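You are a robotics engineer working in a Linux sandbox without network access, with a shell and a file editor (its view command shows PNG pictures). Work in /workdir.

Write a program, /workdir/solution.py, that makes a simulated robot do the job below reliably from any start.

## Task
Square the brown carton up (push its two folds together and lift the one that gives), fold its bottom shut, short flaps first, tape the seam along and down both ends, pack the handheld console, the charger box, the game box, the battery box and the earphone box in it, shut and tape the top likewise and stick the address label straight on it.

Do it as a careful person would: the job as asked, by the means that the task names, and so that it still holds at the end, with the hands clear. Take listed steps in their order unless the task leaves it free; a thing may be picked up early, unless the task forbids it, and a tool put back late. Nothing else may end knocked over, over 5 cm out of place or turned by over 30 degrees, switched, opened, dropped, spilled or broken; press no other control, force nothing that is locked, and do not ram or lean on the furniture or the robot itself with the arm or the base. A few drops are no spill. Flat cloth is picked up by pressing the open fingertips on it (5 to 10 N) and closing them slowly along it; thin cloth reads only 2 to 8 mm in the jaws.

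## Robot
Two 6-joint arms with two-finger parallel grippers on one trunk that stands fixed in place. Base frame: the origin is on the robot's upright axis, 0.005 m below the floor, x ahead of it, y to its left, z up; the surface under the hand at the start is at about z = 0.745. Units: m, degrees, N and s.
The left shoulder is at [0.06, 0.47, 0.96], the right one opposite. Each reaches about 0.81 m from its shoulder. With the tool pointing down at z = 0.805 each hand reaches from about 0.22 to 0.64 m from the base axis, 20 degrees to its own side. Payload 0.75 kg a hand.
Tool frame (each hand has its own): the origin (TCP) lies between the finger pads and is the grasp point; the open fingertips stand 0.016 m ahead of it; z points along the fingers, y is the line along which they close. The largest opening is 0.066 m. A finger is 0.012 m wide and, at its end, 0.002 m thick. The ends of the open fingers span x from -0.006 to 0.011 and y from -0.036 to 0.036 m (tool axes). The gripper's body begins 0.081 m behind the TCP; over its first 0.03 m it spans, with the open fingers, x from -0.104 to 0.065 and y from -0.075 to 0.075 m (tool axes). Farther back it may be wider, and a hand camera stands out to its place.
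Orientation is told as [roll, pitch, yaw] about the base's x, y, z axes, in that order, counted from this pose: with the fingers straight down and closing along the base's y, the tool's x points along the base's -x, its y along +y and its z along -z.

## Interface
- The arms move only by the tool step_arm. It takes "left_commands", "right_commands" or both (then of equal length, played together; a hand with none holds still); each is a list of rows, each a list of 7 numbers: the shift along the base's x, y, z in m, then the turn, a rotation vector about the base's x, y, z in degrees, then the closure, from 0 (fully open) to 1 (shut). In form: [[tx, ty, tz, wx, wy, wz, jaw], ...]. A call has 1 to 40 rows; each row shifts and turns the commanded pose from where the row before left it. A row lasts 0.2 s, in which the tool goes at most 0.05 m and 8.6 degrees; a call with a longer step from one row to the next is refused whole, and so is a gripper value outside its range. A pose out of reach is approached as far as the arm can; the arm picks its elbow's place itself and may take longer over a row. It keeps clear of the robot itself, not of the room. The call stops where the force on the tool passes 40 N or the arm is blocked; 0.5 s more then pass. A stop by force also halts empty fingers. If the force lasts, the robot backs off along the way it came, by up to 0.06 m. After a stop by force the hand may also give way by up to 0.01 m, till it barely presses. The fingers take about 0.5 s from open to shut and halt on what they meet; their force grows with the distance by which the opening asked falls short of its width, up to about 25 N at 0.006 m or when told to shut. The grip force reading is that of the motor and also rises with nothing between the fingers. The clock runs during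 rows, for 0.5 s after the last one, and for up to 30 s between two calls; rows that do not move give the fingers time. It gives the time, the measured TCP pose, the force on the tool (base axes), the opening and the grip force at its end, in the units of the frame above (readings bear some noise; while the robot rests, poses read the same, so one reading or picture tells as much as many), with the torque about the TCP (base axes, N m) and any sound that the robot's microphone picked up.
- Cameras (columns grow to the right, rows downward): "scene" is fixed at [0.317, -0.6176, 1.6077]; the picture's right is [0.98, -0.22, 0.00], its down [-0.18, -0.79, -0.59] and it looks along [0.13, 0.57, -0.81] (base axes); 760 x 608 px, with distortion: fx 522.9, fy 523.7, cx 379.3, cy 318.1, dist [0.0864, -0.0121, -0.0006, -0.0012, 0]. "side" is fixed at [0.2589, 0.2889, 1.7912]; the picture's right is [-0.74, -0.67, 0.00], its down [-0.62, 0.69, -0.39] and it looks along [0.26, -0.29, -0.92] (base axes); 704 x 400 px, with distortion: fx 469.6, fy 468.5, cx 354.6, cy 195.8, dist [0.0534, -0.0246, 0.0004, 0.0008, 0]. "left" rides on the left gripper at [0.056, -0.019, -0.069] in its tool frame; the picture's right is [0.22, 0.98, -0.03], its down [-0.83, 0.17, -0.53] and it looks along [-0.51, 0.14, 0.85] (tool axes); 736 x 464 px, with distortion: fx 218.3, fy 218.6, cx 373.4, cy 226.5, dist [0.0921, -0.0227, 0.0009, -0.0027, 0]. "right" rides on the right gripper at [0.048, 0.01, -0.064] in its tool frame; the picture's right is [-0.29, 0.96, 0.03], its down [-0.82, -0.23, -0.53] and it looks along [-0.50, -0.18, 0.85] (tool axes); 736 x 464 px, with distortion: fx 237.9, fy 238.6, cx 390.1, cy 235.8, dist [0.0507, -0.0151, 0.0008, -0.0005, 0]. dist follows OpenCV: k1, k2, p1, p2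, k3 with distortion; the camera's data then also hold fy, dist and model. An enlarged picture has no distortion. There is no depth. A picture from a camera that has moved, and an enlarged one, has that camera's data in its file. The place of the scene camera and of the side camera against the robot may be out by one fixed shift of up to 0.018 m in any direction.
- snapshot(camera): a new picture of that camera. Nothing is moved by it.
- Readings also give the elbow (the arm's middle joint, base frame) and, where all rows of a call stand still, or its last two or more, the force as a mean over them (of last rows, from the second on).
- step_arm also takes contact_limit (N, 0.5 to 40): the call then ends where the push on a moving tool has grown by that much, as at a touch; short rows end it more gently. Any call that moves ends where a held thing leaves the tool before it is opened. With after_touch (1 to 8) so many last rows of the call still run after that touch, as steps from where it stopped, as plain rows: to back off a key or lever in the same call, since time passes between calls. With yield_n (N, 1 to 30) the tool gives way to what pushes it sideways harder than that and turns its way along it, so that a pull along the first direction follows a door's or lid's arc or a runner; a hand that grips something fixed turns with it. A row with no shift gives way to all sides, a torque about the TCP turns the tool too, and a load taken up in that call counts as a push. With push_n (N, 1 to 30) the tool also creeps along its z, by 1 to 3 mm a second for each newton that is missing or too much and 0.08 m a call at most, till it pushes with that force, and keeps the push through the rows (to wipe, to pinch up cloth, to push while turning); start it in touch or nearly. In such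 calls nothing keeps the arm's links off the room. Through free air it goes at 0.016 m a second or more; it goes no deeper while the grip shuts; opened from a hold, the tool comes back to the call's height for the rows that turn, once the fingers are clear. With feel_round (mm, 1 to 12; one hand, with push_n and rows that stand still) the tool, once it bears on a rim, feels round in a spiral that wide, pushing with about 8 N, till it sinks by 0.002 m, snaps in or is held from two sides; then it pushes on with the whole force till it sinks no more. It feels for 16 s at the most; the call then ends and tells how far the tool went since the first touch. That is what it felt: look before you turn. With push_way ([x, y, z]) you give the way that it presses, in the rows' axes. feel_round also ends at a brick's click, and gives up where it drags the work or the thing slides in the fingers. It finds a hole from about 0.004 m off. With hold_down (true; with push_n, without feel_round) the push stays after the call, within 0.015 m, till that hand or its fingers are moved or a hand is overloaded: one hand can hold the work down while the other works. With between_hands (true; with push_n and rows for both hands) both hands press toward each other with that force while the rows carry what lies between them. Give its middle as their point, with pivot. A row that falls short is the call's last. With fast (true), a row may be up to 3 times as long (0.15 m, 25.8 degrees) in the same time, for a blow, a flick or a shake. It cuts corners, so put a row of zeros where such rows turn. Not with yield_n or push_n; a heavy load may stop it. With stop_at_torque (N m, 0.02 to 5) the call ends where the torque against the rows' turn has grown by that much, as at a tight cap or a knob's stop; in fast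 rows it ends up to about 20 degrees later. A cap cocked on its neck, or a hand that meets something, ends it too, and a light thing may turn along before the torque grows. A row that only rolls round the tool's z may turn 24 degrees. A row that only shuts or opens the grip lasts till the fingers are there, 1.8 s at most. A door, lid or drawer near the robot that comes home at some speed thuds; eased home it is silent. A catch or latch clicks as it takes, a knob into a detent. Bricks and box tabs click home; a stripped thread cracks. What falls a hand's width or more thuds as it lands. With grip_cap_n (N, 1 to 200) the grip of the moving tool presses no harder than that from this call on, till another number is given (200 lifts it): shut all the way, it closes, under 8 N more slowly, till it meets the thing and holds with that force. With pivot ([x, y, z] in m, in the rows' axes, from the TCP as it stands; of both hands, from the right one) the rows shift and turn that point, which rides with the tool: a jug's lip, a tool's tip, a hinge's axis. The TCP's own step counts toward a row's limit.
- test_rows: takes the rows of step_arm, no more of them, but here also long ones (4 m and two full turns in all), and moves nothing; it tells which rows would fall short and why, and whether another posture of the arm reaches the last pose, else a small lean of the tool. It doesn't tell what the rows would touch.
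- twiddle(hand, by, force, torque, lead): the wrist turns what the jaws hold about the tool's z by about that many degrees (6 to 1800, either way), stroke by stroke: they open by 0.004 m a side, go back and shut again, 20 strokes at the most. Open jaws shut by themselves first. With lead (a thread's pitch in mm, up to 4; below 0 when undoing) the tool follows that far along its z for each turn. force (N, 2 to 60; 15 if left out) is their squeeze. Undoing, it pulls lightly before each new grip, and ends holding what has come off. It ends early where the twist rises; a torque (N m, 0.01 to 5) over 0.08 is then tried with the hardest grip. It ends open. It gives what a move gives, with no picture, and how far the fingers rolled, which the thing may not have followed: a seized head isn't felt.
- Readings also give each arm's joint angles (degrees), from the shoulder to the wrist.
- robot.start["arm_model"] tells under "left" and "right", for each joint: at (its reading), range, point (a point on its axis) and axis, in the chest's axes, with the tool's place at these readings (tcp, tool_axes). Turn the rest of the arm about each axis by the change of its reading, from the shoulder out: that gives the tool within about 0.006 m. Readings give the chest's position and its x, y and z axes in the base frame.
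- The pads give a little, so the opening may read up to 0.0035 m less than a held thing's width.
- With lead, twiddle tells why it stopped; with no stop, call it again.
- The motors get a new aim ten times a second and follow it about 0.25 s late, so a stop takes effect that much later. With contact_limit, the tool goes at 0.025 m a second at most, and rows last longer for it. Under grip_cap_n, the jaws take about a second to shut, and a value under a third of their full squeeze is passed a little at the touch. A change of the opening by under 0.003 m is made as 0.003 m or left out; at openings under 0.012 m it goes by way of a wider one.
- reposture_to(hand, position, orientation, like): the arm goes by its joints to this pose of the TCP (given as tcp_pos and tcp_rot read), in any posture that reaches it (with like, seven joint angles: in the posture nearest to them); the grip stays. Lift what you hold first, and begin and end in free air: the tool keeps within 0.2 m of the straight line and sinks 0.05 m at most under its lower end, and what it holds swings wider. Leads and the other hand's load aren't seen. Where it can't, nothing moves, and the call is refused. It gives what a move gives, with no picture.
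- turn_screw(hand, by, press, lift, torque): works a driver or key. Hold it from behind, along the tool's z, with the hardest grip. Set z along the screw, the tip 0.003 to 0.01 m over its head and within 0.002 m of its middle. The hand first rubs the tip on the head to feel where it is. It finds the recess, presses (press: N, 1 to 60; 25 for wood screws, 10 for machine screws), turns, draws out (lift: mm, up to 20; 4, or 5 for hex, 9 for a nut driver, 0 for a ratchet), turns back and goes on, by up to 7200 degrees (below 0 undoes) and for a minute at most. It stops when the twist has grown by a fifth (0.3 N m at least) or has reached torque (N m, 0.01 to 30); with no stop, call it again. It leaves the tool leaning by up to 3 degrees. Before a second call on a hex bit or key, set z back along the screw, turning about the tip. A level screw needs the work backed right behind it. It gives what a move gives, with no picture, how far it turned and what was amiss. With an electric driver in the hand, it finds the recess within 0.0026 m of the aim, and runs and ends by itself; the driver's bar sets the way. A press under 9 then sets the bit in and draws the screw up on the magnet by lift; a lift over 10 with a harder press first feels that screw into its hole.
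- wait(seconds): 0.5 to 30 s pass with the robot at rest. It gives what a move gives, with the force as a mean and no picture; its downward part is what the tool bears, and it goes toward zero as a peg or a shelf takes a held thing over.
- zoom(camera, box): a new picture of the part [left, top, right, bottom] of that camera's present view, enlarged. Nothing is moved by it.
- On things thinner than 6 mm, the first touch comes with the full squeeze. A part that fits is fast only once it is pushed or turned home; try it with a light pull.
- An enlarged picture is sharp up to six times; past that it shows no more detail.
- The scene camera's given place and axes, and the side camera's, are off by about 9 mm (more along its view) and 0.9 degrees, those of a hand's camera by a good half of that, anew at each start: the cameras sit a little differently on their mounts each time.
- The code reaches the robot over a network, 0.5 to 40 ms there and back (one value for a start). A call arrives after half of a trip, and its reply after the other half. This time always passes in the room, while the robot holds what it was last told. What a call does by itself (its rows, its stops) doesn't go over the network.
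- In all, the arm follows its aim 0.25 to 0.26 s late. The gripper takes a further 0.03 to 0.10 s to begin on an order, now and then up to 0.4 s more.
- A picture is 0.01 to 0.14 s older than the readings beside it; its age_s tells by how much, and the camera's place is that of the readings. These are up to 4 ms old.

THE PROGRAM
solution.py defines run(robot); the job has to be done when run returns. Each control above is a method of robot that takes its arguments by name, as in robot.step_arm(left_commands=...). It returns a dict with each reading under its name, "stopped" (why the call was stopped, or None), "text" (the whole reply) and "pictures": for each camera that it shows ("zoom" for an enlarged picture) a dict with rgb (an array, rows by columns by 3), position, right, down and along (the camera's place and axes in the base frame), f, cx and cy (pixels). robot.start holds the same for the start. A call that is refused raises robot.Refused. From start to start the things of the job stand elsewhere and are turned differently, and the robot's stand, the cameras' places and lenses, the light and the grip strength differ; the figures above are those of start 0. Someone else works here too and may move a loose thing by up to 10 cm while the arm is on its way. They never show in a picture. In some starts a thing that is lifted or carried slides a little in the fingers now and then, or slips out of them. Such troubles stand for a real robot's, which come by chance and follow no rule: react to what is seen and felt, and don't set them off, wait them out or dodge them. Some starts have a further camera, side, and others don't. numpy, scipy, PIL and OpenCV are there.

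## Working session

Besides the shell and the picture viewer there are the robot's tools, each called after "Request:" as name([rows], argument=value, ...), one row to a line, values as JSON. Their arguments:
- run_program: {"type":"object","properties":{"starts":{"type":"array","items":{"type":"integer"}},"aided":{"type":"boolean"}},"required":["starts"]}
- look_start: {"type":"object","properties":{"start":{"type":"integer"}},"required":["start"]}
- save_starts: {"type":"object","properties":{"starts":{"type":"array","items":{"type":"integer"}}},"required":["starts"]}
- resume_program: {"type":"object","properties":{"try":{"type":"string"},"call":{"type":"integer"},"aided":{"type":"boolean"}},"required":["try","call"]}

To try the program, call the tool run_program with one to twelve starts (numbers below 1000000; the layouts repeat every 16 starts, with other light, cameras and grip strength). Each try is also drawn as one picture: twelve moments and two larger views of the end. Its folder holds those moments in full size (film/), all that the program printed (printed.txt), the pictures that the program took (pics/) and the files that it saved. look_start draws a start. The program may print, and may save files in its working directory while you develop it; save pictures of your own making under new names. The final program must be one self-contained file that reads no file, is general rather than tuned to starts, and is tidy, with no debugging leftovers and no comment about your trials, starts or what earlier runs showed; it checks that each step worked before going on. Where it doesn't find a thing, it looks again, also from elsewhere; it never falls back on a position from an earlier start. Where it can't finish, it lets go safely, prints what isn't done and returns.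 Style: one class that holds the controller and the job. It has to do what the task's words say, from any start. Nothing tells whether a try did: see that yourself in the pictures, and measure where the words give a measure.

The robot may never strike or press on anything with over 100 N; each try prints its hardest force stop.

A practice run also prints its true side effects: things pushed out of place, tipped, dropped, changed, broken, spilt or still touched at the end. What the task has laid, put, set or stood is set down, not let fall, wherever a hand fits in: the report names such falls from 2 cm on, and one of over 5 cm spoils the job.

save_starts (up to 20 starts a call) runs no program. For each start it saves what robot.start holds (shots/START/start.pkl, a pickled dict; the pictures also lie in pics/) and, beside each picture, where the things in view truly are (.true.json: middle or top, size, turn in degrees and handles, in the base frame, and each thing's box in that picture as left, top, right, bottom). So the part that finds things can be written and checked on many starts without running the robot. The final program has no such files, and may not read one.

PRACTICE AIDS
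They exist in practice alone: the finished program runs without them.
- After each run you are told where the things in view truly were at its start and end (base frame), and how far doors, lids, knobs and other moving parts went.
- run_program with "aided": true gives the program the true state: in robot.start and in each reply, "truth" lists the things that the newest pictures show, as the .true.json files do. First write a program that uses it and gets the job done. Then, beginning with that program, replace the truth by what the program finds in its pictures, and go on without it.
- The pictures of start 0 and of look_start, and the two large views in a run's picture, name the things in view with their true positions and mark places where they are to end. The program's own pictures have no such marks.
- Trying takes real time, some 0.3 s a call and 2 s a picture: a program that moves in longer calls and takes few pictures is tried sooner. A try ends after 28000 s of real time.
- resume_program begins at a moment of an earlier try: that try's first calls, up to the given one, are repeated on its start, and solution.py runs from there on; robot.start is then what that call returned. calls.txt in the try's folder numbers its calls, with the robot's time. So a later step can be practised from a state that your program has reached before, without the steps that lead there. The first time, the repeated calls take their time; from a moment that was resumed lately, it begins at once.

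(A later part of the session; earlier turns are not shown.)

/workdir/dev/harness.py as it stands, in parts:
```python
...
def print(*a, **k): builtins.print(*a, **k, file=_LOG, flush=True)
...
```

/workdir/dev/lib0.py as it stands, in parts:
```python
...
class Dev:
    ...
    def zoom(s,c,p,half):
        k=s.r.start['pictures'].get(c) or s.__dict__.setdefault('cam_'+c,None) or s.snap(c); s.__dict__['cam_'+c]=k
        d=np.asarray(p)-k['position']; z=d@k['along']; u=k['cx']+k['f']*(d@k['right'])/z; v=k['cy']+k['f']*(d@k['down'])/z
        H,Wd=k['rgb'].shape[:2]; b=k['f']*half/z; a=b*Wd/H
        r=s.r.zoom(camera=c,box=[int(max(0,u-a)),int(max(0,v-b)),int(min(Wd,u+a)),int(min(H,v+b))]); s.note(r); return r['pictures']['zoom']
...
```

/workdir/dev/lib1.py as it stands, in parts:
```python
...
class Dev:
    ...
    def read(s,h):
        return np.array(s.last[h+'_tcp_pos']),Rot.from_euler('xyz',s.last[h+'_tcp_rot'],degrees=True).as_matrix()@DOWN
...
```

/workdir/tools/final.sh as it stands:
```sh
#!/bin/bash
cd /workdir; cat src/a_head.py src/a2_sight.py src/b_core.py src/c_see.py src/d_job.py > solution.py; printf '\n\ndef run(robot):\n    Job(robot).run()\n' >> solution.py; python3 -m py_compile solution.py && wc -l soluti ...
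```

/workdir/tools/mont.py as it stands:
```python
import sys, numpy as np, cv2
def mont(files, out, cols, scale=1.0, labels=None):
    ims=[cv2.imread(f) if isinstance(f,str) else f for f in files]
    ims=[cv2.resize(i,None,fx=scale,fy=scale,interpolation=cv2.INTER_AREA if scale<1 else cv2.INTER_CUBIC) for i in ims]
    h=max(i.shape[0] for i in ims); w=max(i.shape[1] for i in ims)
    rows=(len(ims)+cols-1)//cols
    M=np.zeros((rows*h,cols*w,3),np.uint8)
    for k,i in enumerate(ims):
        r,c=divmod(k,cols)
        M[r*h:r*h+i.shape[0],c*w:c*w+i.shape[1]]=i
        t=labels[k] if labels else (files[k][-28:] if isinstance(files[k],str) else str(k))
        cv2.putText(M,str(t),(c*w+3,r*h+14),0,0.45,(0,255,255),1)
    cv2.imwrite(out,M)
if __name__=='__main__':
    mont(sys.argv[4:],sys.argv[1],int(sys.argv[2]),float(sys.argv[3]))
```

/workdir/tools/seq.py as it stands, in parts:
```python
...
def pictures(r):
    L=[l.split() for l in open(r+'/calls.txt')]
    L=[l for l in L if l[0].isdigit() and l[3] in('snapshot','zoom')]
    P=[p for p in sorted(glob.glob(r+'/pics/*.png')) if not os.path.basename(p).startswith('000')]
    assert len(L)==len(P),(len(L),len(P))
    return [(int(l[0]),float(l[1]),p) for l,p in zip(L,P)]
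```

```bash
cd /workdir && ls runs/120_start320012/pics | sed -n '1,400p' | grep -E '^(47[0-9]|48[0-9])' ; python3 tools/mont.py tmp/v.png 2 1 runs/120_start320012/pics/473* runs/120_start320012/pics/474* runs/120_start320012/pics/475* runs/120_start320012/pics/476*
cat > solution.py <<'E'
import numpy as np
def run(robot):
    s = robot.start
    print(s['text'][:1500])
    for t in s.get('truth') or []:
        print(t['name'], {k: np.round(v, 3).tolist() for k, v in t.items() if k in ('centre', 'yaw', 'now', 'pivot', 'size')})
    robot.snapshot(camera='scene')
    robot.snapshot(camera='right')
    robot.snapshot(camera='left')
    r = robot.zoom(camera='scene', box=[220, 180, 520, 420])
    for t in r.get('truth') or []:
        print(t['name'], {k: np.round(v, 3).tolist() for k, v in t.items() if k in ('centre', 'yaw', 'now', 'pivot', 'size')})
    try:
        robot.snapshot(camera='side')
    except Exception as e: print(e)
E
```

```text
473_left.json
473_left.png
474_right.json
474_right.png
475_zoom.json
475_zoom.png
476_zoom.json
476_zoom.png
486_left.json
486_left.png
487_right.json
487_right.png
488_zoom.json
488_zoom.png
489_zoom.json
489_zoom.pngTraceback (most recent call last):
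  File "/workdir/tools/mont.py", line 15, in <module>
    mont(sys.argv[4:],sys.argv[1],int(sys.argv[2]),float(sys.argv[3]))
    ~~~~^^^^^^^^^^^^^^^^^^^^^^^^^^^^^^^^^^^^^^^^^^^^^^^^^^^^^^^^^^^^^^
  File "/workdir/tools/mont.py", line 4, in mont
    ims=[cv2.resize(i,None,fx=scale,fy=scale,interpolation=cv2.INTER_AREA if scale<1 else cv2.INTER_CUBIC) for i in ims]
         ~~~~~~~~~~^^^^^^^^^^^^^^^^^^^^^^^^^^^^^^^^^^^^^^^^^^^^^^^^^^^^^^^^^^^^^^^^^^^^^^^^^^^^^^^^^^^^^^^
cv2.error: OpenCV(4.12.0) /io/opencv/modules/imgproc/src/resize.cpp:4208: error: (-215:Assertion failed) !ssize.empty() in function 'resize'
```

View /workdir/tmp/v.png

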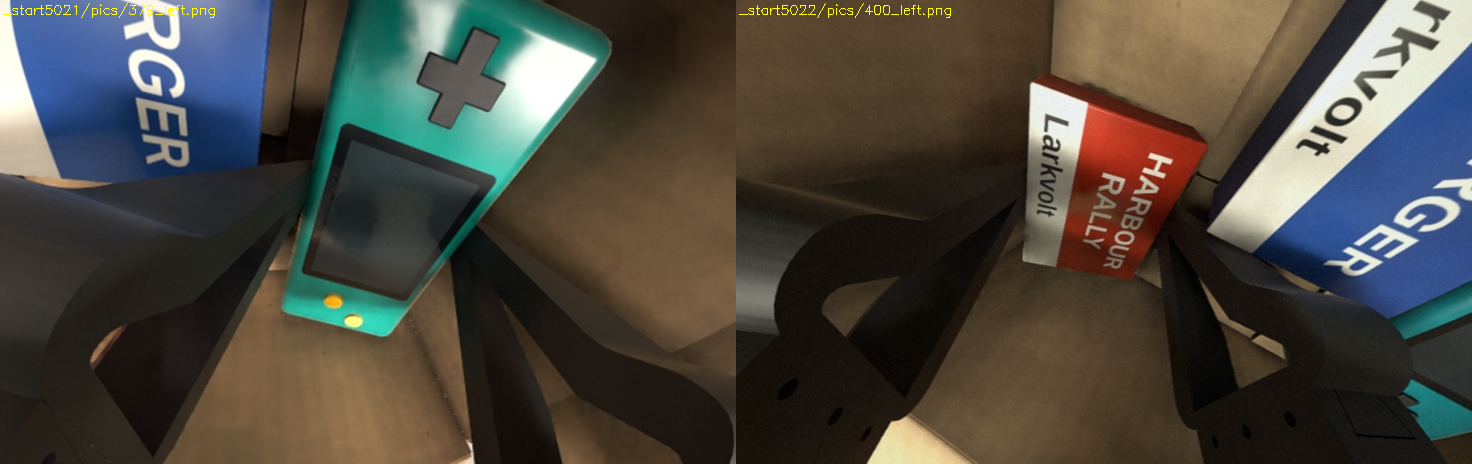

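```bash
cd /workdir && P=runs/120_start320012/pics; python3 tools/mont.py tmp/v.png 2 1 $P/473*.png $P/474*.png $P/475*.png $P/476*.png;  python3 tools/mont.py tmp/v2.png 2 1 $P/486*.png $P/487*.png $P/488*.png $P/489*.png
```

```text
(no output)
```

View /workdir/tmp/v.png

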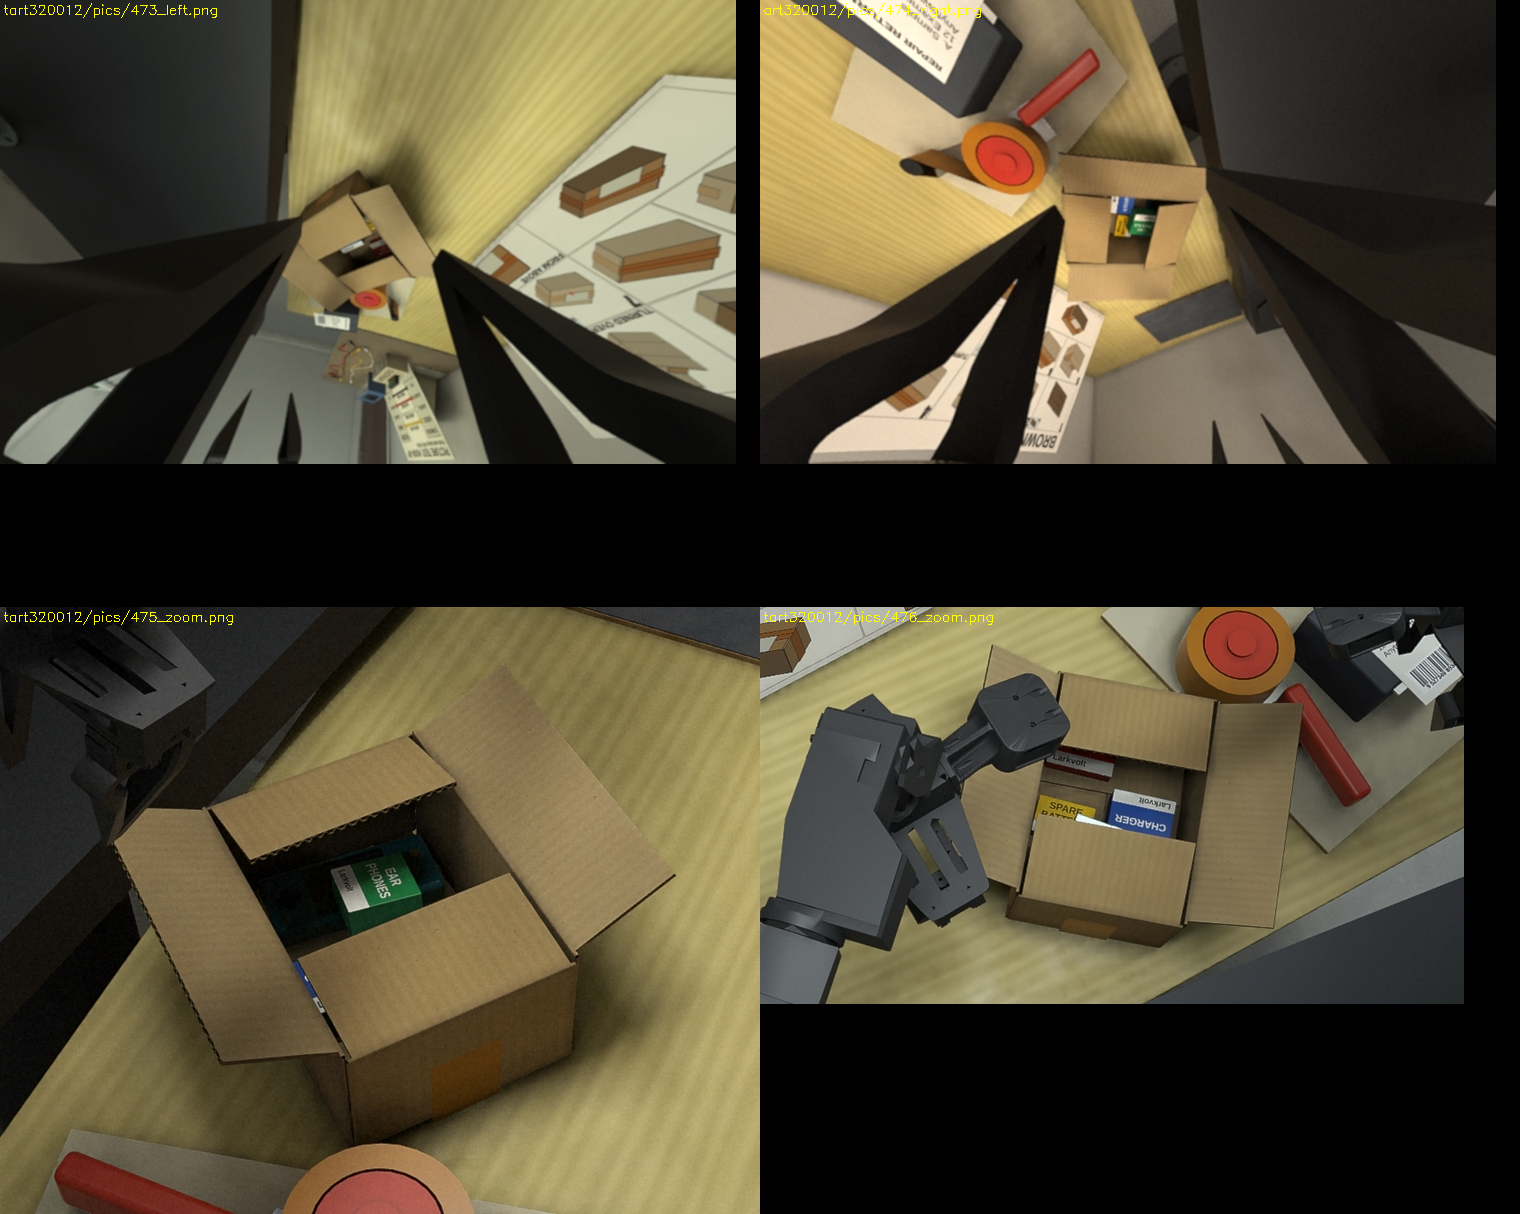

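View /workdir/tmp/v2.png

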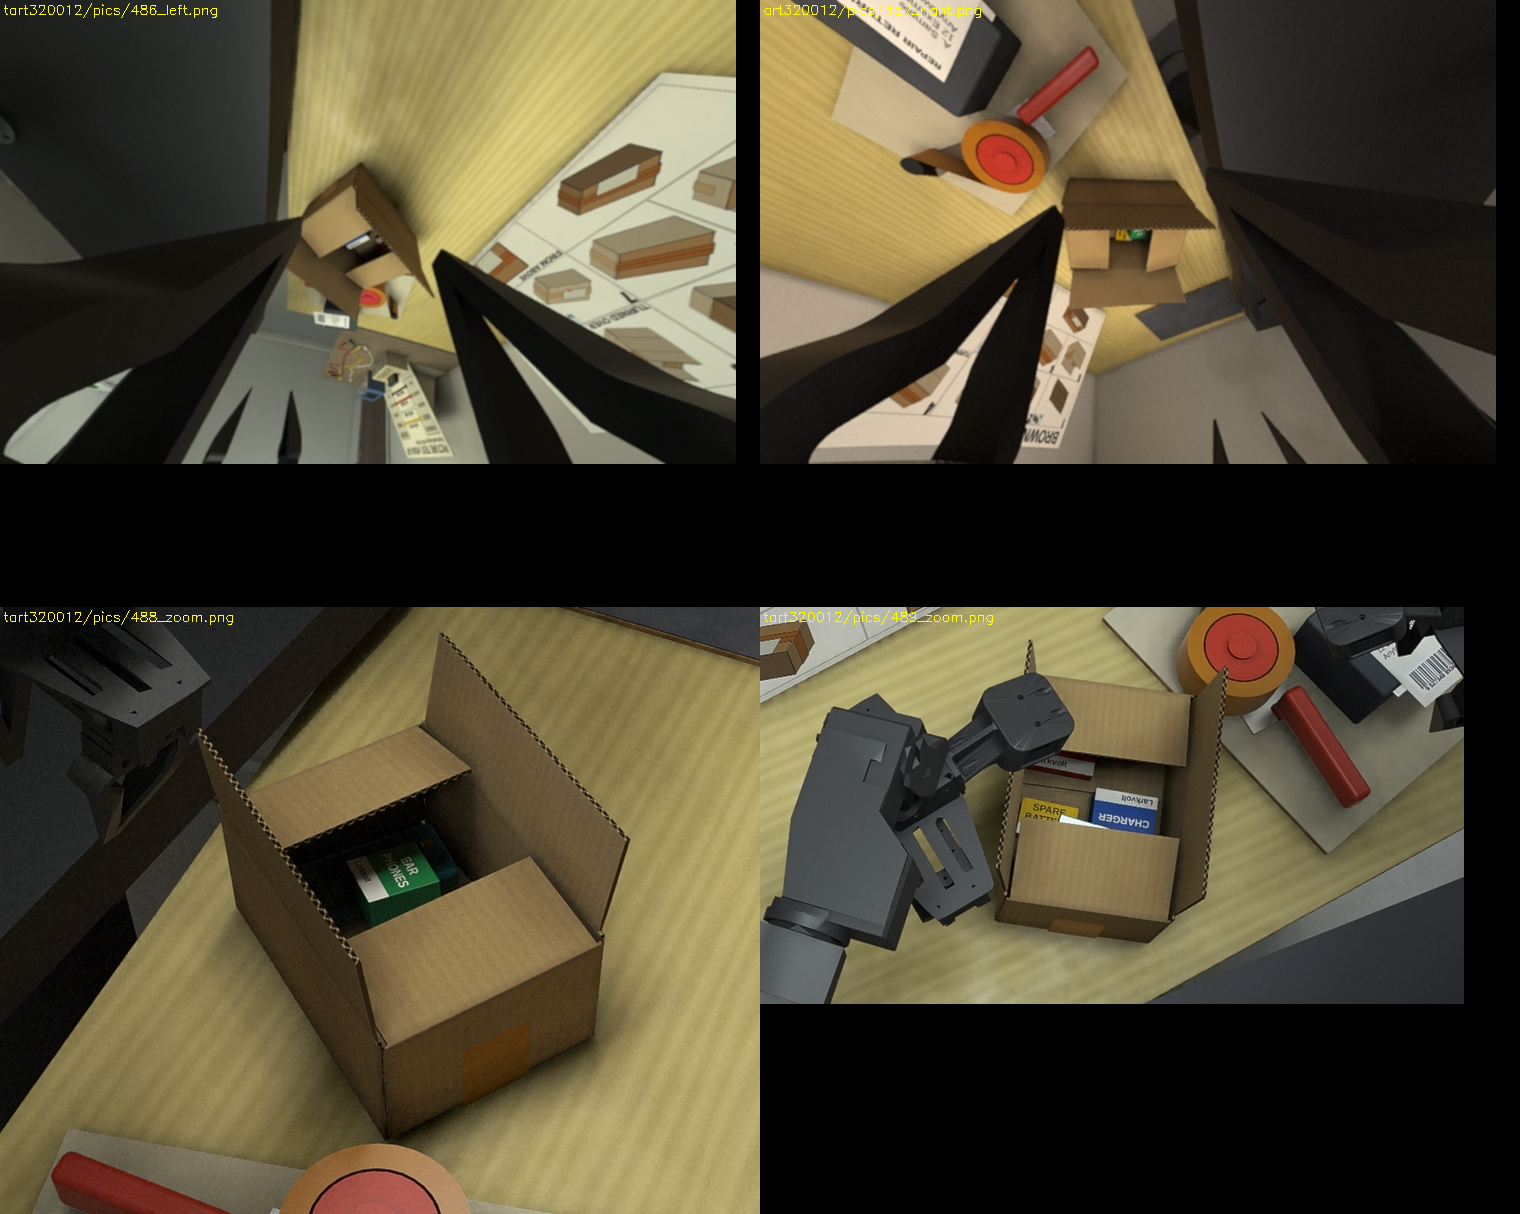

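Request:
resume_program(try="120_start320012", call=433, aided=true)

```text
start 320012: the program ran to its end; ended at 729 s after 5 calls; force stops 1, the hardest at 40 N; side effects: pk carton back top is still touched; pk carton front top is still touched; picture: runs/121_start320012/film.png
truly, at the start (base frame, m): brown carton middle [0.41, 0.163, 0.746], turned -71.0 degrees; handheld console middle [0.452, 0.543, 0.762], turned -89.0 degrees; brown carton inside top [0.368, 0.148, 0.822], turned -71.0 degrees; charger box middle [0.362, 0.587, 0.768], turned -131.0 degrees; game box middle [0.354, 0.485, 0.76], turned 161.0 degrees; battery box middle [0.258, 0.606, 0.761], turned -165.0 degrees; earphone box middle [0.245, 0.485, 0.764], turned 23.0 degrees; address label middle [0.408, -0.341, 0.827], turned -72.0 degrees; brown carton back bottom flap middle [0.376, -0.008, 0.755], turned to 0.0 degrees (shut 90.0, open 0.0); brown carton right bottom flap middle [0.391, -0.04, 0.748], turned to -0.0 degrees (shut 90.0, open 0.0); brown carton back wall middle [0.46, 0.021, 0.755], turned to 178.0 degrees (shut 90.0, open 0.0); brown carton right wall middle [0.471, -0.012, 0.748], turned to 2.0 degrees (shut 90.0, open 0.0); brown carton front bottom flap middle [0.326, 0.133, 0.746], turned to 0.0 degrees (shut 90.0, open 0.0); brown carton left bottom flap middle [0.318, 0.168, 0.752], turned to 0.0 degrees (shut 90.0, open 0.0); brown carton left wall middle [0.399, 0.196, 0.752], turned to 2.0 degrees (shut 90.0, open 0.0); brown carton back top flap middle [0.543, 0.05, 0.755], turned to 0.0 degrees (shut 90.0, open 0.0)
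truly, at the end (base frame, m): brown carton middle [0.406, 0.075, 0.796], turned -29.0 degrees; handheld console middle [0.31, 0.048, 0.761], turned 56.0 degrees; charger box middle [0.359, -0.024, 0.764], turned 60.0 degrees; game box middle [0.449, 0.001, 0.76], turned -122.0 degrees; battery box middle [0.383, 0.046, 0.757], turned -123.0 degrees; earphone box middle [0.343, 0.035, 0.788], turned -38.0 degrees; address label middle [0.408, -0.341, 0.827], turned -72.0 degrees; brown carton back top flap middle [0.336, -0.052, 0.884], turned to 12.4 degrees (shut 90.0, open 0.0); brown carton front top flap middle [0.403, 0.071, 0.885], turned to 8.2 degrees (shut 90.0, open 0.0); brown carton back wall middle [0.332, -0.059, 0.796], turned to 90.7 degrees (shut 90.0, open 0.0); brown carton left top flap middle [0.304, 0.045, 0.853], turned to 75.2 degrees (shut 90.0, open 0.0); brown carton right top flap middle [0.433, -0.028, 0.846], turned to 84.9 degrees (shut 90.0, open 0.0); brown carton left wall middle [0.272, 0.063, 0.796], turned to 89.3 degrees (shut 90.0, open 0.0); brown carton back bottom flap middle [0.351, -0.026, 0.746], turned to 90.0 degrees (shut 90.0, open 0.0); brown carton front bottom flap middle [0.387, 0.042, 0.746], turned to 90.0 degrees (shut 90.0, open 0.0); brown carton left bottom flap middle [0.305, 0.044, 0.749], turned to 89.7 degrees (shut 90.0, open 0.0)
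truly, parts that move: brown carton back bottom flap turns from 90 (shut) to 0 (open) degrees: 0 at the start, -2.8 to 90.3 on the way, 90 at the end; brown carton right bottom flap turns from 90 (shut) to 0 (open) degrees: -0 at the start, -0 to 140.8 on the way, 89.7 at the end; brown carton back wall turns from 90 (shut) to 0 (open) degrees: 178 at the start, 45 to 178 on the way, 90.7 at the end; brown carton right wall turns from 90 (shut) to 0 (open) degrees: 2 at the start, 2 to 135 on the way, 89.3 at the end; brown carton front bottom flap turns from 90 (shut) to 0 (open) degrees: 0 at the start, -0.3 to 90.3 on the way, 90 at the end; brown carton left bottom flap turns from 90 (shut) to 0 (open) degrees: 0 at the start, 0 to 141.3 on the way, 89.7 at the end; brown carton left wall turns from 90 (shut) to 0 (open) degrees: 2 at the start, 2 to 90.2 on the way, 89.3 at the end; brown carton back top flap turns from 90 (shut) to 0 (open) degrees: 0 at the start, -106.5 to 12.6 on the way, 12.4 at the end
ddress label {'centre': [0.408, -0.341, 0.827], 'size': [0.076, 0.114, 0.0], 'yaw': -72.0}
brown carton back top flap {'centre': [0.336, -0.052, 0.884], 'pivot': [0.332, -0.059, 0.847], 'now': 12.6}
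brown carton front top flap {'centre': [0.403, 0.071, 0.885], 'pivot': [0.406, 0.075, 0.847], 'now': 8.2}
brown carton back wall {'centre': [0.332, -0.059, 0.796], 'pivot': [0.429, -0.112, 0.796], 'now': 90.7}
brown carton left top flap {'centre': [0.304, 0.045, 0.853], 'pivot': [0.272, 0.063, 0.843], 'now': 75.2}
brown carton right top flap {'centre': [0.433, -0.028, 0.846], 'pivot': [0.467, -0.047, 0.843], 'now': 84.9}
brown carton left wall {'centre': [0.272, 0.063, 0.796], 'pivot': [0.237, -0.004, 0.796], 'now': 89.3}
brown carton back bottom flap {'centre': [0.351, -0.026, 0.746], 'pivot': [0.332, -0.059, 0.746], 'now': 90.0}
brown carton front bottom flap {'centre': [0.387, 0.042, 0.746], 'pivot': [0.406, 0.075, 0.746], 'now': 90.0}
brown carton {'centre': [0.406, 0.075, 0.796], 'size': [0.22, 0.101, 0.004], 'yaw': -29.0}
handheld console {'centre': [0.31, 0.048, 0.761], 'size': [0.123, 0.054, 0.02], 'yaw': 56.0}
brown carton inside {'size': [0.208, 0.138], 'yaw': -29.0}
charger box {'centre': [0.359, -0.024, 0.764], 'size': [0.062, 0.046, 0.033], 'yaw': 60.0}
game box {'centre': [0.449, 0.001, 0.76], 'size': [0.067, 0.05, 0.017], 'yaw': -122.0}
battery box {'centre': [0.383, 0.046, 0.757], 'size': [0.057, 0.038, 0.019], 'yaw': -123.0}
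earphone box {'centre': [0.343, 0.035, 0.788], 'size': [0.05, 0.05, 0.025], 'yaw': -38.0}
address label {'centre': [0.408, -0.341, 0.827], 'size': [0.076, 0.114, 0.0], 'yaw': -72.0}
brown carton back top flap {'centre': [0.336, -0.052, 0.884], 'pivot': [0.332, -0.059, 0.847], 'now': 12.4}
brown carton front top flap {'centre': [0.403, 0.071, 0.885], 'pivot': [0.406, 0.075, 0.847], 'now': 8.2}
brown carton back wall {'centre': [0.332, -0.059, 0.796], 'pivot': [0.429, -0.112, 0.796], 'now': 90.7}
brown carton left top flap {'centre': [0.304, 0.045, 0.853], 'pivot': [0.272, 0.063, 0.843], 'now': 75.2}
brown carton right top flap {'centre': [0.433, -0.028, 0.846], 'pivot': [0.467, -0.047, 0.843], 'now': 84.9}
brown carton left wall {'centre': [0.272, 0.063, 0.796], 'pivot': [0.237, -0.004, 0.796], 'now': 89.3}
brown carton back bottom flap {'centre': [0.351, -0.026, 0.746], 'pivot': [0.332, -0.059, 0.746], 'now': 90.0}
brown carton front bottom flap {'centre': [0.387, 0.042, 0.746], 'pivot': [0.406, 0.075, 0.746], 'now': 90.0}
```

```bash
cd /workdir && tools/final.sh
```

```text
1488 solution.py
```

```bash
cd /workdir && sed -n 368,502p src/d_job.py; grep -n -A12 "^ITEMS" src/a_head.py; cat src/c_see.py
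```

```text
        self.sleeve = np.r_[end + 0.012 * X, 90]

    def splay_long_flaps(self):
        """Bends the long flaps far out, to make room for the hand."""
        def pulling(angle, radius=0.058):
            middle, e, across = self.on_table(self.carton, self.rim + 0.002)
            return [Aim(middle + 0.006 * e + SHORT / 2 * way + radius * lean(Z, way, angle), tool(lean(-Z, side * e, 33) + out * across, across), 1)
                    for way, side, out in ((across, 1, 0.32), (-across, -1, 0.1))]

        self.bring_to(ABREAST, 1.4)
        self.fly(*pulling(-12, 0.11))
        self.together([pulling(angle) for angle in np.linspace(-22, 112, 11)], speed=0.08)
        self.call("wait", seconds=8)
        self.together([pulling(angle) for angle in (100, 70, 40)] + [pulling(20, 0.12)])
        self.carton[6:] = -65

    def grasp_height(self, name):
        """How far above an item's foot the fingertips take it."""
        return max(0.006, size_of(name, self.items[name])[2] - 0.016)

    def gap_to_others(self, name, points):
        return min((outside(item, size_of(other, item), points).min() for other, item in self.items.items() if other != name), default=1)

    def gap_to_wall(self, points):
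        foot, _, beyond = self.on_table(self.wall)
        return np.min((foot - points) @ beyond)

    def room_for(self, place, axes):
        """By how much the left hand at a pose keeps off its joints' ends, the wall, the open carton and, above all, the bench."""
        hull = place + HULL @ axes.T
        joints = min(leeway(inverse("left", place + lift * Z, axes)) for lift in (0, 0.07))
        bench = (hull[:, None, ::2] - BENCH).max(2).min()
        return min((joints - 4) / 500, bench, 20 * bench, self.gap_to_wall(hull) - 0.015, outside(self.carton, (0.25, 0.32), hull).min())

    def grasp_of(self, name, spot):
        """The roomiest upright grasp of an item at a spot: how much room it leaves, and the tool's axes."""
        middle, size = self.on_table(spot, 0.012)[0], size_of(name, self.items[name])
        grasps = []
        for quarter in range(0, 4, 1 if size[0] == size[1] else 2):
            a, b = level(spot[2] + 90 * quarter)
            fingers = [middle + i * 0.012 * a + j * 0.045 * b for i in (-1, 1) for j in (-1, 1)]
            grasps.append((min(self.room_for(middle, tool(-Z, b)), self.gap_to_others(name, fingers) + 0.01) + a[0] / 1000, tool(-Z, b)))
        return max(grasps, key=lambda grasp: grasp[0])

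    def handy_spot(self, name):
        """The nearest spot at which an item can be grasped, and whether other items are in its way there. One that leans has to go downhill."""
        item = self.items[name]
        if np.abs(item[5:7]).max() > 15:
            return item[:3] + 0.05 * level(item[2] + heading(item[5:7]) - 90)[0], False
        if self.grasp_of(name, item)[0] > 0:
            return item[:3], False
        blocked = []
        for far in np.arange(0.02, 0.25, 0.02):
            if blocked and far > np.linalg.norm(blocked[0] - item[:3]) + 0.03:
                break
            for spot in item[:3] + far * level(np.arange(0, 360, 20))[0]:
                if self.grasp_of(name, spot)[0] > 0.012:
                    if all(self.gap_to_others(name, outline(at, size_of(name, item))) > 0 for at in np.linspace(spot, item[:3], 8, endpoint=False)):
                        return spot, False
                    blocked.append(spot)
        return (blocked + [item[:3]])[0], True

    def drag(self, name, spot):
        """Slides an item to a spot, and farther each time, with fingertips that lean no more than the room needs.

        They press on it behind its middle, lest it tip; every other time they go down behind it, if there is room."""
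        item, size, count = self.items[name], size_of(name, self.items[name]), self.dragged.count(name)
        way = level(heading(spot - item[:3]))[0]
        track = np.linspace(self.on_table(item, item[4])[0], self.on_table(spot, min(item[4], 0.01))[0] + 0.015 * min(count, 4) * way, 5) + size[2] * Z
        strokes = [(track - min(size[1:]) / 3 * way + 0.002 * Z, 8)]
        if count % 2:
            strokes.insert(0, (track - (np.ptp(outline(item, size) @ way[:2]) / 2 + 0.015) * way - 0.011 * Z, 0))
        leanings = [far * level(yaw)[0] for far in (0, 0.2, 0.4, 0.6) for yaw in (0, 45, -45, 90, -90)]
        aims = max(([self.pressing("left", at, force, toward) for at in places] for places, force in strokes for toward in leanings),
                   key=lambda aims: min(0.01, *[self.room_for(aim.place + 0.0015 * aim.push, aim.axes) for aim in aims[::4]]))
        first, last = (aim._replace(push=0) for aim in aims[::4])
        self.dragged.append(name)
        self.fly(first._replace(place=first.place + 0.06 * Z))
        self.move([first, *aims, last, Aim(last.place + 0.05 * Z)], speed=0.05)

    def pick(self, name):
        """Takes an item up in the left hand."""
        def over(height, jaw=0.0):
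            item = self.items[name]
            return Aim(self.on_table(item, item[4] + self.grasp_height(name) + height)[0], turn((item[2] - first) * Z) @ axes, jaw)

        first, axes = self.items[name][2], self.grasp_of(name, self.items[name])[1]
        high = over(0.14).place
        self.fly([Aim(high + 0.04 * unit(SHOULDER["left"] + 0.3 * X - high), axes, 0), over(0.065)])
        self.items[name], score = self.fit_item([self.eye_view("left")], name, self.items[name], (0.015, 0.015, 12, 0.02, 0.001))
        if score < 0.25:
            raise RuntimeError(f"the {name} is no longer where it was")
        self.fly(over(0.035), speed=0.08)
        self.move(over(0), speed=0.04)
        if self.pose("left").place[2] > over(0.005).place[2]:
            raise RuntimeError(f"the fingers are not down beside the {name}")
        self.clasp("left", f"the {name}", size_of(name, self.items[name])[1], 0.007, 14)
        self.move(over(0.065, 1), speed=0.08)

    def stow(self, name):
        """Sets the held item down in its berth. In an end berth the hand leans, to clear the short flap."""
        along, aside, tilt = ITEMS[name][2]
        middle, e, across = self.on_table(self.carton, self.grasp_height(name))
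        berth = np.r_[(middle + along * e + aside * across)[:2], self.carton[2] + 90]
        base = outline(berth, size_of(name, self.items[name]) - 0.02)
        floor = 0.004 + max((size_of(other, item)[2] for other, item in self.packed.items() if outside(item, size_of(other, item), base).min() < 0), default=0)

        def over(along, height, tilt, share=1.0):
            return Aim(middle + along * e + share * aside * across + height * Z, tool(lean(-Z, e, tilt), -e))

        way_in = [over(-0.03, 0.21, 15, 0), over(-0.01, 0.15, 0, 0.3), over(0.95 * along, 0.105, tilt, 0.6), over(along, floor + 0.04, tilt)]
        beside = middle - 0.25 * e + 0.21 * Z
        swing = heading(beside - SHOULDER["left"]) - self.goal["left"][0]
        self.fly([Aim(beside, turn(swing * Z) @ self.pose("left").axes), way_in[0]])
        self.move(way_in[1:], speed=0.08)
        self.move(over(along, floor + abs(tilt) / 1600, tilt), speed=0.04)
        self.items[name][[0, 1, 2, 4, 5, 6]] = *berth, floor + 0.002, 0, 0
        self.release("left")
        self.move(way_in[::-1])

    def pack_next(self):
        """Packs the next item if it can be grasped, or slides it to where it can.

        One that lies on another goes first. If the next is hemmed in, an end berth is filled while the hand has room to lean."""
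        self.bring_to(ABREAST, 2.2)
        spots, due = {name: self.handy_spot(name) for name in self.items}, next(iter(self.items))
        name = min(spots, key=lambda name: (self.items[name][4] < 0.015, spots[name][1], name != due, not ITEMS[name][2][2]))
        if np.any(spots[name][0] != self.items[name][:3]):
            self.drag(name, spots[name][0])
        else:
            self.pick(name)
            self.stow(name)

    # ------------------------------------------------------------------ label

54:ITEMS = {"handheld console": ((0.121, 0.053, 0.0195), 180, (-0.069, 0, -24)), "charger box": ((0.065, 0.048, 0.034), 220, (0.006, -0.034, 0)),
55-         "game box": ((0.07, 0.052, 0.018), 3, (0.069, 0.028, 24)), "battery box": ((0.06, 0.04, 0.02), 47, (0, 0.036, 0)),
56-         "earphone box": ((0.052, 0.052, 0.026), 130, (0, 0.036, 0))}
57-SCREEN = (0.485, 0.79, 1)  # the console's screen, as shares of its size
58-FACES = [[0, 1, 2], [0, 2, 1], [1, 2, 0], [0, 1, 2]]  # the order of an item's sizes: face up, on its side, on its end, face down
59-
60-# Fitting shapes to pictures: the contrast of a faint edge, and for each round the blur (mm), the step (mm) and the tries kept.
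61-FAINT, BLURS = 0.2, (7, 3, 1)
62-ROUNDS = [(7, 8, 40), (7, 6, 30), (7, 5, 30), (3, 4, 20), (3, 3, 12), (3, 3, 8), (3, 2, 6), (1, 2, 4), (1, 1, 2), (1, 1, 1), (1, 0.5, 1), (1, 0.5, 1)]
63-
64-# Where the hands look from at the carton, and at the gun and the label; and the places at which the left one looks for items.
65-BOTH_EYES, LEFT_EYE, RIGHT_EYE = {"left": (0.3, 0.28, 1.13), "right": (0.3, -0.22, 1.13)}, {"left": (0.36, 0.42, 1.13)}, {"right": (0.29, -0.31, 1.1)}
66-SWEEPS = [((0.52, 0.32), (0.52, 0.5)), ((0.36, 0.5), (0.34, 0.2), (0.6, 0.16)), ((0.68, 0.4), (0.3, 0), (0.6, -0.08))]

    def vantage(self, hand, eye, at):
        """The aim at which the hand's camera looks from one place at another."""
        _, picture, (place, axes) = self.first[hand]
        way = unit(at - eye)
        turned = tool(way, np.cross(Z, way)) @ tool(picture["along"] @ axes, Y).T
        return Aim(eye - turned @ ((picture["position"] - place) @ axes), turned, 0, 0)

    def survey(self):
        """Learns where the hands and the cameras truly are."""
        self.fly(*[Aim(np.array([0.33, 0.35 * SIDE[hand], 1.05]), DOWN) for hand in HANDS])
        shots = []
        for posture in SURVEY:
            self.fly(*[Aim(*forward(hand, MIRROR[hand] * posture)[:2]) for hand in HANDS])
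            shots += [self.shoot(hand) for hand in HANDS]
        self.fly(*[Aim(np.array([0.25, 0.52 * SIDE[hand], 1.05]), DOWN) for hand in HANDS])
        for camera in self.fixed:
            shots.append(self.shoot(camera))
            shots += [self.shoot(camera, np.array(at), 0.2) for at in ((0.8, 0.04, 0.87), (0.5, 0.42, 0.75), (0.42, -0.32, 0.78), (0.45, 0.03, 0.75))]
        agreeing = self.adjust(shots)
        for hand, other in (HANDS, HANDS[::-1]):
            if agreeing[hand] < 200:
                self.watch_fingers(hand, other)

    def watch_fingers(self, hand, other):
        """Finds the joints' offsets of a hand whose camera is dazzled, by where the other cameras see its fingers."""
        slopes, misses, noise, at = [], [], np.repeat([0.002, 0.03], 3), np.array([0.45, 0.04 * SIDE[hand], 0.88])
        for yaw, tilt in ((0, 70), (0, 35), (45, 25), (90, 35), (90, 70), (115, 55)):
            self.fly(**{hand: Aim(at, facing(level(yaw * SIDE[other])[0], tilt)), other: self.vantage(other, at + [-0.08, 0.24 * SIDE[other], 0.2], at - 0.05 * Z)})
            arm = self.pose(hand)
            found = fit(self.look(arm.place, 0.1, [other]), partial(loose_shape, fingers_body(), *arm[:2]), np.zeros(6), np.repeat([0.03, 8], 3))[0]
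            slopes.append(np.radians(jacobian(arm).T))
            misses.append(np.r_[arm.axes @ found[:3], arm.axes @ np.radians(found[3:])])
        self.offset[hand] += least_squares(lambda by: np.r_[((slopes @ by - misses) / noise).ravel(), by / PLAY], np.zeros(6), loss="cauchy").x
        self.take_over(hand)
        self.fly(**{hand: self.shifted(hand, 0.15 * (Z + SIDE[hand] * Y))})

    def eye_view(self, hand):
        return without_fingers(self.view(*self.shoot(hand)), self.pose(hand), self.width(hand))

    def look(self, at, half, hands):
        """Views of a place from some hands and from the fixed cameras."""
        return [self.eye_view(hand) for hand in hands] + [self.view(*self.shoot(camera, at, half)) for camera in self.fixed]

    def looks(self, at, half, eyes, glance=False):
        """Ever new sets of views of a place, each with how much more widely to search. A glance, from where the hands are, may come first."""
        if glance:
            yield self.look(at, half, eyes), 0
        for step, wider in ((0 * Z, 0), (0.08 * X, 0.04), (0.08 * Z, 0.12)):
            self.fly(**{hand: self.vantage(hand, eye + step, at) for hand, eye in eyes.items()})
            yield self.look(at, half + wider, eyes), wider

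    def find(self, what, shape, guess, spread, sure, eyes, glance=False):
        """The parameters of a shape that fits fresh views with a sure score."""
        lines = shape(np.array([guess], float))[0].reshape(-1, 3)
        at = (lines.min(0) + lines.max(0)) / 2
        for views, wider in self.looks(at, max(0.16, np.linalg.norm(lines - at, axis=1).max()), eyes, glance):
            found, score = fit(views, shape, guess, np.r_[spread[:3] + wider * np.array([1, 1, 200]), spread[3:]])
            if score > sure:
                return found
        raise RuntimeError(f"{what} is not to be seen")

    def see_sleeve(self, glance=False):
        self.sleeve = self.find("the carton", partial(sleeve_shape, rim=self.rim), [*self.sleeve, self.table], (0.12, 0.16, 35, 60, 0.003), 0.12, BOTH_EYES, glance)[:4]
        self.sleeve[3] = max(self.sleeve[3], 2)

    def see_carton(self, short=10, long=10):
        """Finds the standing carton, whose short and long flaps may be so many degrees from where they are expected."""
        shape = partial(carton_shape, table=self.table, rim=self.rim)
        self.carton = self.find("the carton", shape, self.carton, (0.11, 0.11, 25, 12, short, short, long, long), 0.14, BOTH_EYES)
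        self.carton[4:] = np.clip(self.carton[4:], -90, 90)

    def see_rest(self):
        """Finds out whether the squared carton lies or stands, after a try to lay it down or to stand it up."""
        rim = LOW if self.taped[TALL] else TALL
        height, flaps, doubt = (TALL, 90, 0.03) if self.upright else (rim, 0, -0.03)
        for views, wider in self.looks(self.on_table(ABREAST, 0.09)[0], 0.2, BOTH_EYES):
            reach = (0.12 + wider, 0.12 + wider, 35)
            sleeve, lying = fit(views, partial(sleeve_shape, rim=rim), [*self.sleeve, self.table], (*reach, 15, 0.003))
            carton, standing = fit(views, partial(carton_shape, table=self.table, rim=height), [*ABREAST, 0] + [flaps] * 4, (*reach, 15, 10, 10, 10, 10))
            if standing > max(lying + doubt, 0.14):
                self.carton, self.rim, self.upright = carton, height, True
                return
            if lying > 0.14:
                self.sleeve, self.rim, self.upright = sleeve[:4], rim, False
                return
        raise RuntimeError("the carton is not to be seen")

    def see_tape(self):
        """Looks whether tape lies all along the seam and down both ends."""
        self.see_carton(long=50)
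        middle, e, across = self.on_table(self.carton, self.rim)
        self.fly(self.vantage("left", middle - 0.23 * e + 0.06 * across + 0.17 * Z, middle + 0.06 * e),
                 self.vantage("right", middle + 0.23 * e - 0.105 * across + 0.1 * Z, middle + 0.04 * e))
        places = [(middle + along * e + 0.004 * Z, Z) for along in np.linspace(-0.103, 0.103, 15)]
        places += [(middle + (LONG / 2 + 0.002) * way - depth * Z, way) for way in (e, -e) for depth in (0.008, 0.023, 0.038)]
        contrasts = [tape_contrast(self.eye_view(hand), *map(np.array, zip(*places)), across) for hand in HANDS]
        self.taped[self.rim] = bool(np.nanmin(np.fmax(*contrasts)) > 0.2)

    def see_gun(self, glance=False):
        shape = partial(rigid_shape, gun_body())
        self.gun = self.find("the tape gun", shape, self.gun, (0.14, 0.14, 35, 0.012), 0.22, RIGHT_EYE, glance)

    def see_label(self, glance=False):
        shape = partial(rigid_shape, feeder_body())
        self.label = self.find("the label", shape, self.label, (0.14, 0.14, 35, 0.015), 0.3, RIGHT_EYE, glance)

    def fit_item(self, views, name, guess, spread, tilt=0):
        """An item near a guess, on the same face, and the fit's score, which counts for less on an unusual face or with a free tilt."""
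        item, score = fit(views, partial(item_shape, name=name, table=self.table), guess, (*spread, tilt, tilt, 0))
        return item, score - (0.1 if tilt else 0.06 * bool(item[7]))

    def in_carton(self, item):
        return self.upright and outside(self.carton, (LONG, SHORT), item) < 0

    def item_fits(self, views, name, spots, stowed):
        """Fits of an item: where it was stowed, flat at some spots or, failing that, as it may have fallen. Only the first view looks into the carton."""
        reach = 0.025 + ITEMS[name][0][0] / 8
        fits = [self.fit_item(views[:1], name, stowed[name], (off, off, 1000 * off, 0.02, 0.005)) for off in (0.008, 0.025) if name in stowed]
        for face in range(len(FACES)):
            fits += [self.fit_item(views, name, (*spot, 0, 1, 0.005, 0, 0, face), (reach, reach, 90, 0.1, 0.006)) for spot in spots]
            if max(score for _, score in fits) > (0.42 if face + 1 < len(FACES) else 0.28):
                return fits
        views = views[:1] if self.in_carton(spots[0]) else views
        return fits + [self.fit_item(views, name, (*spots[0], yaw, 1, 0.02, 0, 0, face), (reach, reach, 30, 0.06, 0.02), 40)
                       for face in range(len(FACES)) for yaw in (-60, 0, 60)]

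    def see_items(self, *views):
        """Finds the items not yet known to be packed, by their colours or where they were stowed, from more and more places."""
        stowed = {name: item for name, item in self.items.items() if self.in_carton(item)}
        self.items, views, at = {}, list(views), np.array([0.5, 0.35, self.table + 0.025])
        for sweep, targets in enumerate(SWEEPS):
            for target in targets:
                self.fly(self.vantage("left", np.array([0.2 + 0.3 * target[0], 0.21 + 0.5 * target[1], 1.13]), np.r_[target, at[2]]))
                views.append(self.eye_view("left"))
            fixed = self.look(at + 0.05 * Y, 0.27 + 0.1 * sweep, [])
            for name, (_, hue, _) in ITEMS.items():
                if name not in (*self.packed, *self.items):
                    spots = patches(views + fixed, hue, at, (0.33, 0.4 + 0.04 * sweep), 3)
                    item, score = max(self.item_fits(views + fixed, name, spots, stowed), key=lambda found: found[1])
                    if score > 0.25:
                        (self.packed if self.in_carton(item) else self.items)[name] = item
            if len(self.items) + len(self.packed) == len(ITEMS):
                return
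        self.packed.update({name: item for name, item in stowed.items() if name not in (*self.packed, *self.items)})
        if not self.items and len(self.packed) < len(ITEMS):
            raise RuntimeError("an item is not to be seen")

    def see_packing(self):
        """Finds the carton, which items are in it, and where the others are."""
        self.see_carton()
        middle, e, across = self.on_table(self.carton, 0.23)
        self.fly(Aim(middle - 0.05 * e - 0.025 * across, tool(lean(-Z, e, 14), -e), 0))
        self.see_items(self.eye_view("left"))

    def find_things(self):
        """Finds the label, the gun and the table's height, the items, the two boards, the wall on the left and the flat carton."""
        self.see_label()
        self.gun[3] = self.label[3] - 0.046
        self.see_gun()
        self.gun_home, self.table = self.gun[:3].copy(), (self.label[3] + self.gun[3]) / 2 - 0.06
        self.see_items()
        top = block((*np.divide(BOARD, -2), 0), (*np.divide(BOARD, 2), 0.008))[:1]
        shape = partial(rigid_shape, (edges_of(top[None])[0], top))
        self.boards = [self.find("a board", shape, [*np.mean([thing[:2] for thing in things], 0), 0, self.table], (0.09, 0.09, 90, 0.002), 0.2, eye, True)
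                       for things, eye in (((self.gun, self.label), RIGHT_EYE), (self.items.values(), LEFT_EYE))]
        face, foot = swept(-0.3 * X[None], 0.3 * X, 0.3 * Z), [0.6, 0.64, 0, self.table]
        board = np.insert(outline(self.boards[1], np.add(BOARD, 0.016)), 2, self.table, 1)
        views = [without(view, board) for view in self.look(self.on_table(foot)[0], 0.27, ["left"])]
        self.wall = fit(views, partial(rigid_shape, (face[:, :2], face)), foot, (0.04, 0.16, 25, 0.002))[0]
        self.see_sleeve()
```

```bash
cd /workdir && cat tools/seq.py | head -30; python3 - <<'E'
exec(open('tools/seq.py').read())
for c,t,p in pictures('120_start320012'):
    if 590<t<705: print(c,t,p.split('/')[-1], end=' | ')
E
```

```text
"""pictures of a clean run with their call number and time"""
import glob,os
def pictures(r):
    L=[l.split() for l in open(r+'/calls.txt')]
    L=[l for l in L if l[0].isdigit() and l[3] in('snapshot','zoom')]
    P=[p for p in sorted(glob.glob(r+'/pics/*.png')) if not os.path.basename(p).startswith('000')]
    assert len(L)==len(P),(len(L),len(P))
    return [(int(l[0]),float(l[1]),p) for l,p in zip(L,P)]Traceback (most recent call last):
  File "<stdin>", line 2, in <module>
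  File "<string>", line 4, in pictures
FileNotFoundError: [Errno 2] No such file or directory: '120_start320012/calls.txt'
```

```bash
cd /workdir && python3 - <<'E'
exec(open('tools/seq.py').read())
for c,t,p in pictures('runs/120_start320012'):
    if 590<t<705: print(c,t,p.split('/')[-1], end=' | ')
E
sed -n 372,419p runs/120_start320012/calls.txt | tr '\n' '|'
```

```text
345 592.9 386_left.png | 346 592.9 387_right.png | 347 593.0 388_zoom.png | 348 593.0 389_zoom.png | 350 595.9 391_left.png | 352 598.1 393_left.png | 354 599.9 395_left.png | 355 599.9 396_zoom.png | 356 600.0 397_zoom.png | 360 611.2 402_left.png | 361 611.2 403_right.png | 362 611.2 404_zoom.png | 363 611.3 405_zoom.png | 365 614.3 407_left.png | 367 616.5 409_left.png | 369 618.2 411_left.png | 370 618.3 412_zoom.png | 371 618.3 413_zoom.png | 373 622.9 415_left.png | 400 655.8 443_left.png | 401 655.8 444_right.png | 402 655.9 445_zoom.png | 403 655.9 446_zoom.png | 405 658.8 448_left.png | 407 661.0 450_left.png | 409 662.8 452_left.png | 410 662.8 453_zoom.png | 411 662.9 454_zoom.png | 420 701.4 464_left.png | 421 701.4 465_right.png | 422 701.5 466_zoom.png | 423 701.5 467_zoom.png | 372 622.9 s step_arm|373 622.9 s snapshot|374 624.1 s step_arm|375 625.6 s step_arm|376 628.2 s step_arm|377 629.7 s step_arm|378 634.9 s step_arm|379 635.6 s step_arm|380 636.5 s step_arm|381 637.2 s step_arm|382 637.9 s step_arm|383 638.7 s step_arm|384 639.4 s step_arm|385 640.2 s step_arm|386 640.9 s step_arm|387 641.6 s step_arm|388 642.4 s step_arm|389 643.1 s step_arm|390 643.9 s step_arm|391 644.6 s step_arm|392 645.3 s step_arm|393 646.1 s step_arm|394 647.4 s step_arm|395 649.0 s step_arm|396 650.5 s step_arm|397 652.0 s step_arm|398 653.4 s step_arm|399 655.7 s step_arm|400 655.8 s snapshot|401 655.8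 s snapshot|402 655.9 s zoom|403 655.9 s zoom|404 658.8 s step_arm|405 658.8 s snapshot|406 661.0 s step_arm|407 661.0 s snapshot|408 662.8 s step_arm|409 662.8 s snapshot|410 662.8 s zoom|411 662.9 s zoom|412 669.2 s step_arm|413 673.7 s step_arm|414 678.0 s step_arm|415 684.0 s step_arm|416 688.1 s step_arm|417 696.7 s wait|418 698.6 s step_arm|419 701.4 s step_arm|
```

```bash
cd /workdir && cat > solution.py <<'E'
import numpy as np
def run(robot):
    s = robot.start
    print(s['text'][:1500]); print(s['stopped'])
    robot.snapshot(camera='scene')
    robot.snapshot(camera='left')
E
cp solution.py tmp/probe.py
```

```text
(no output)
```

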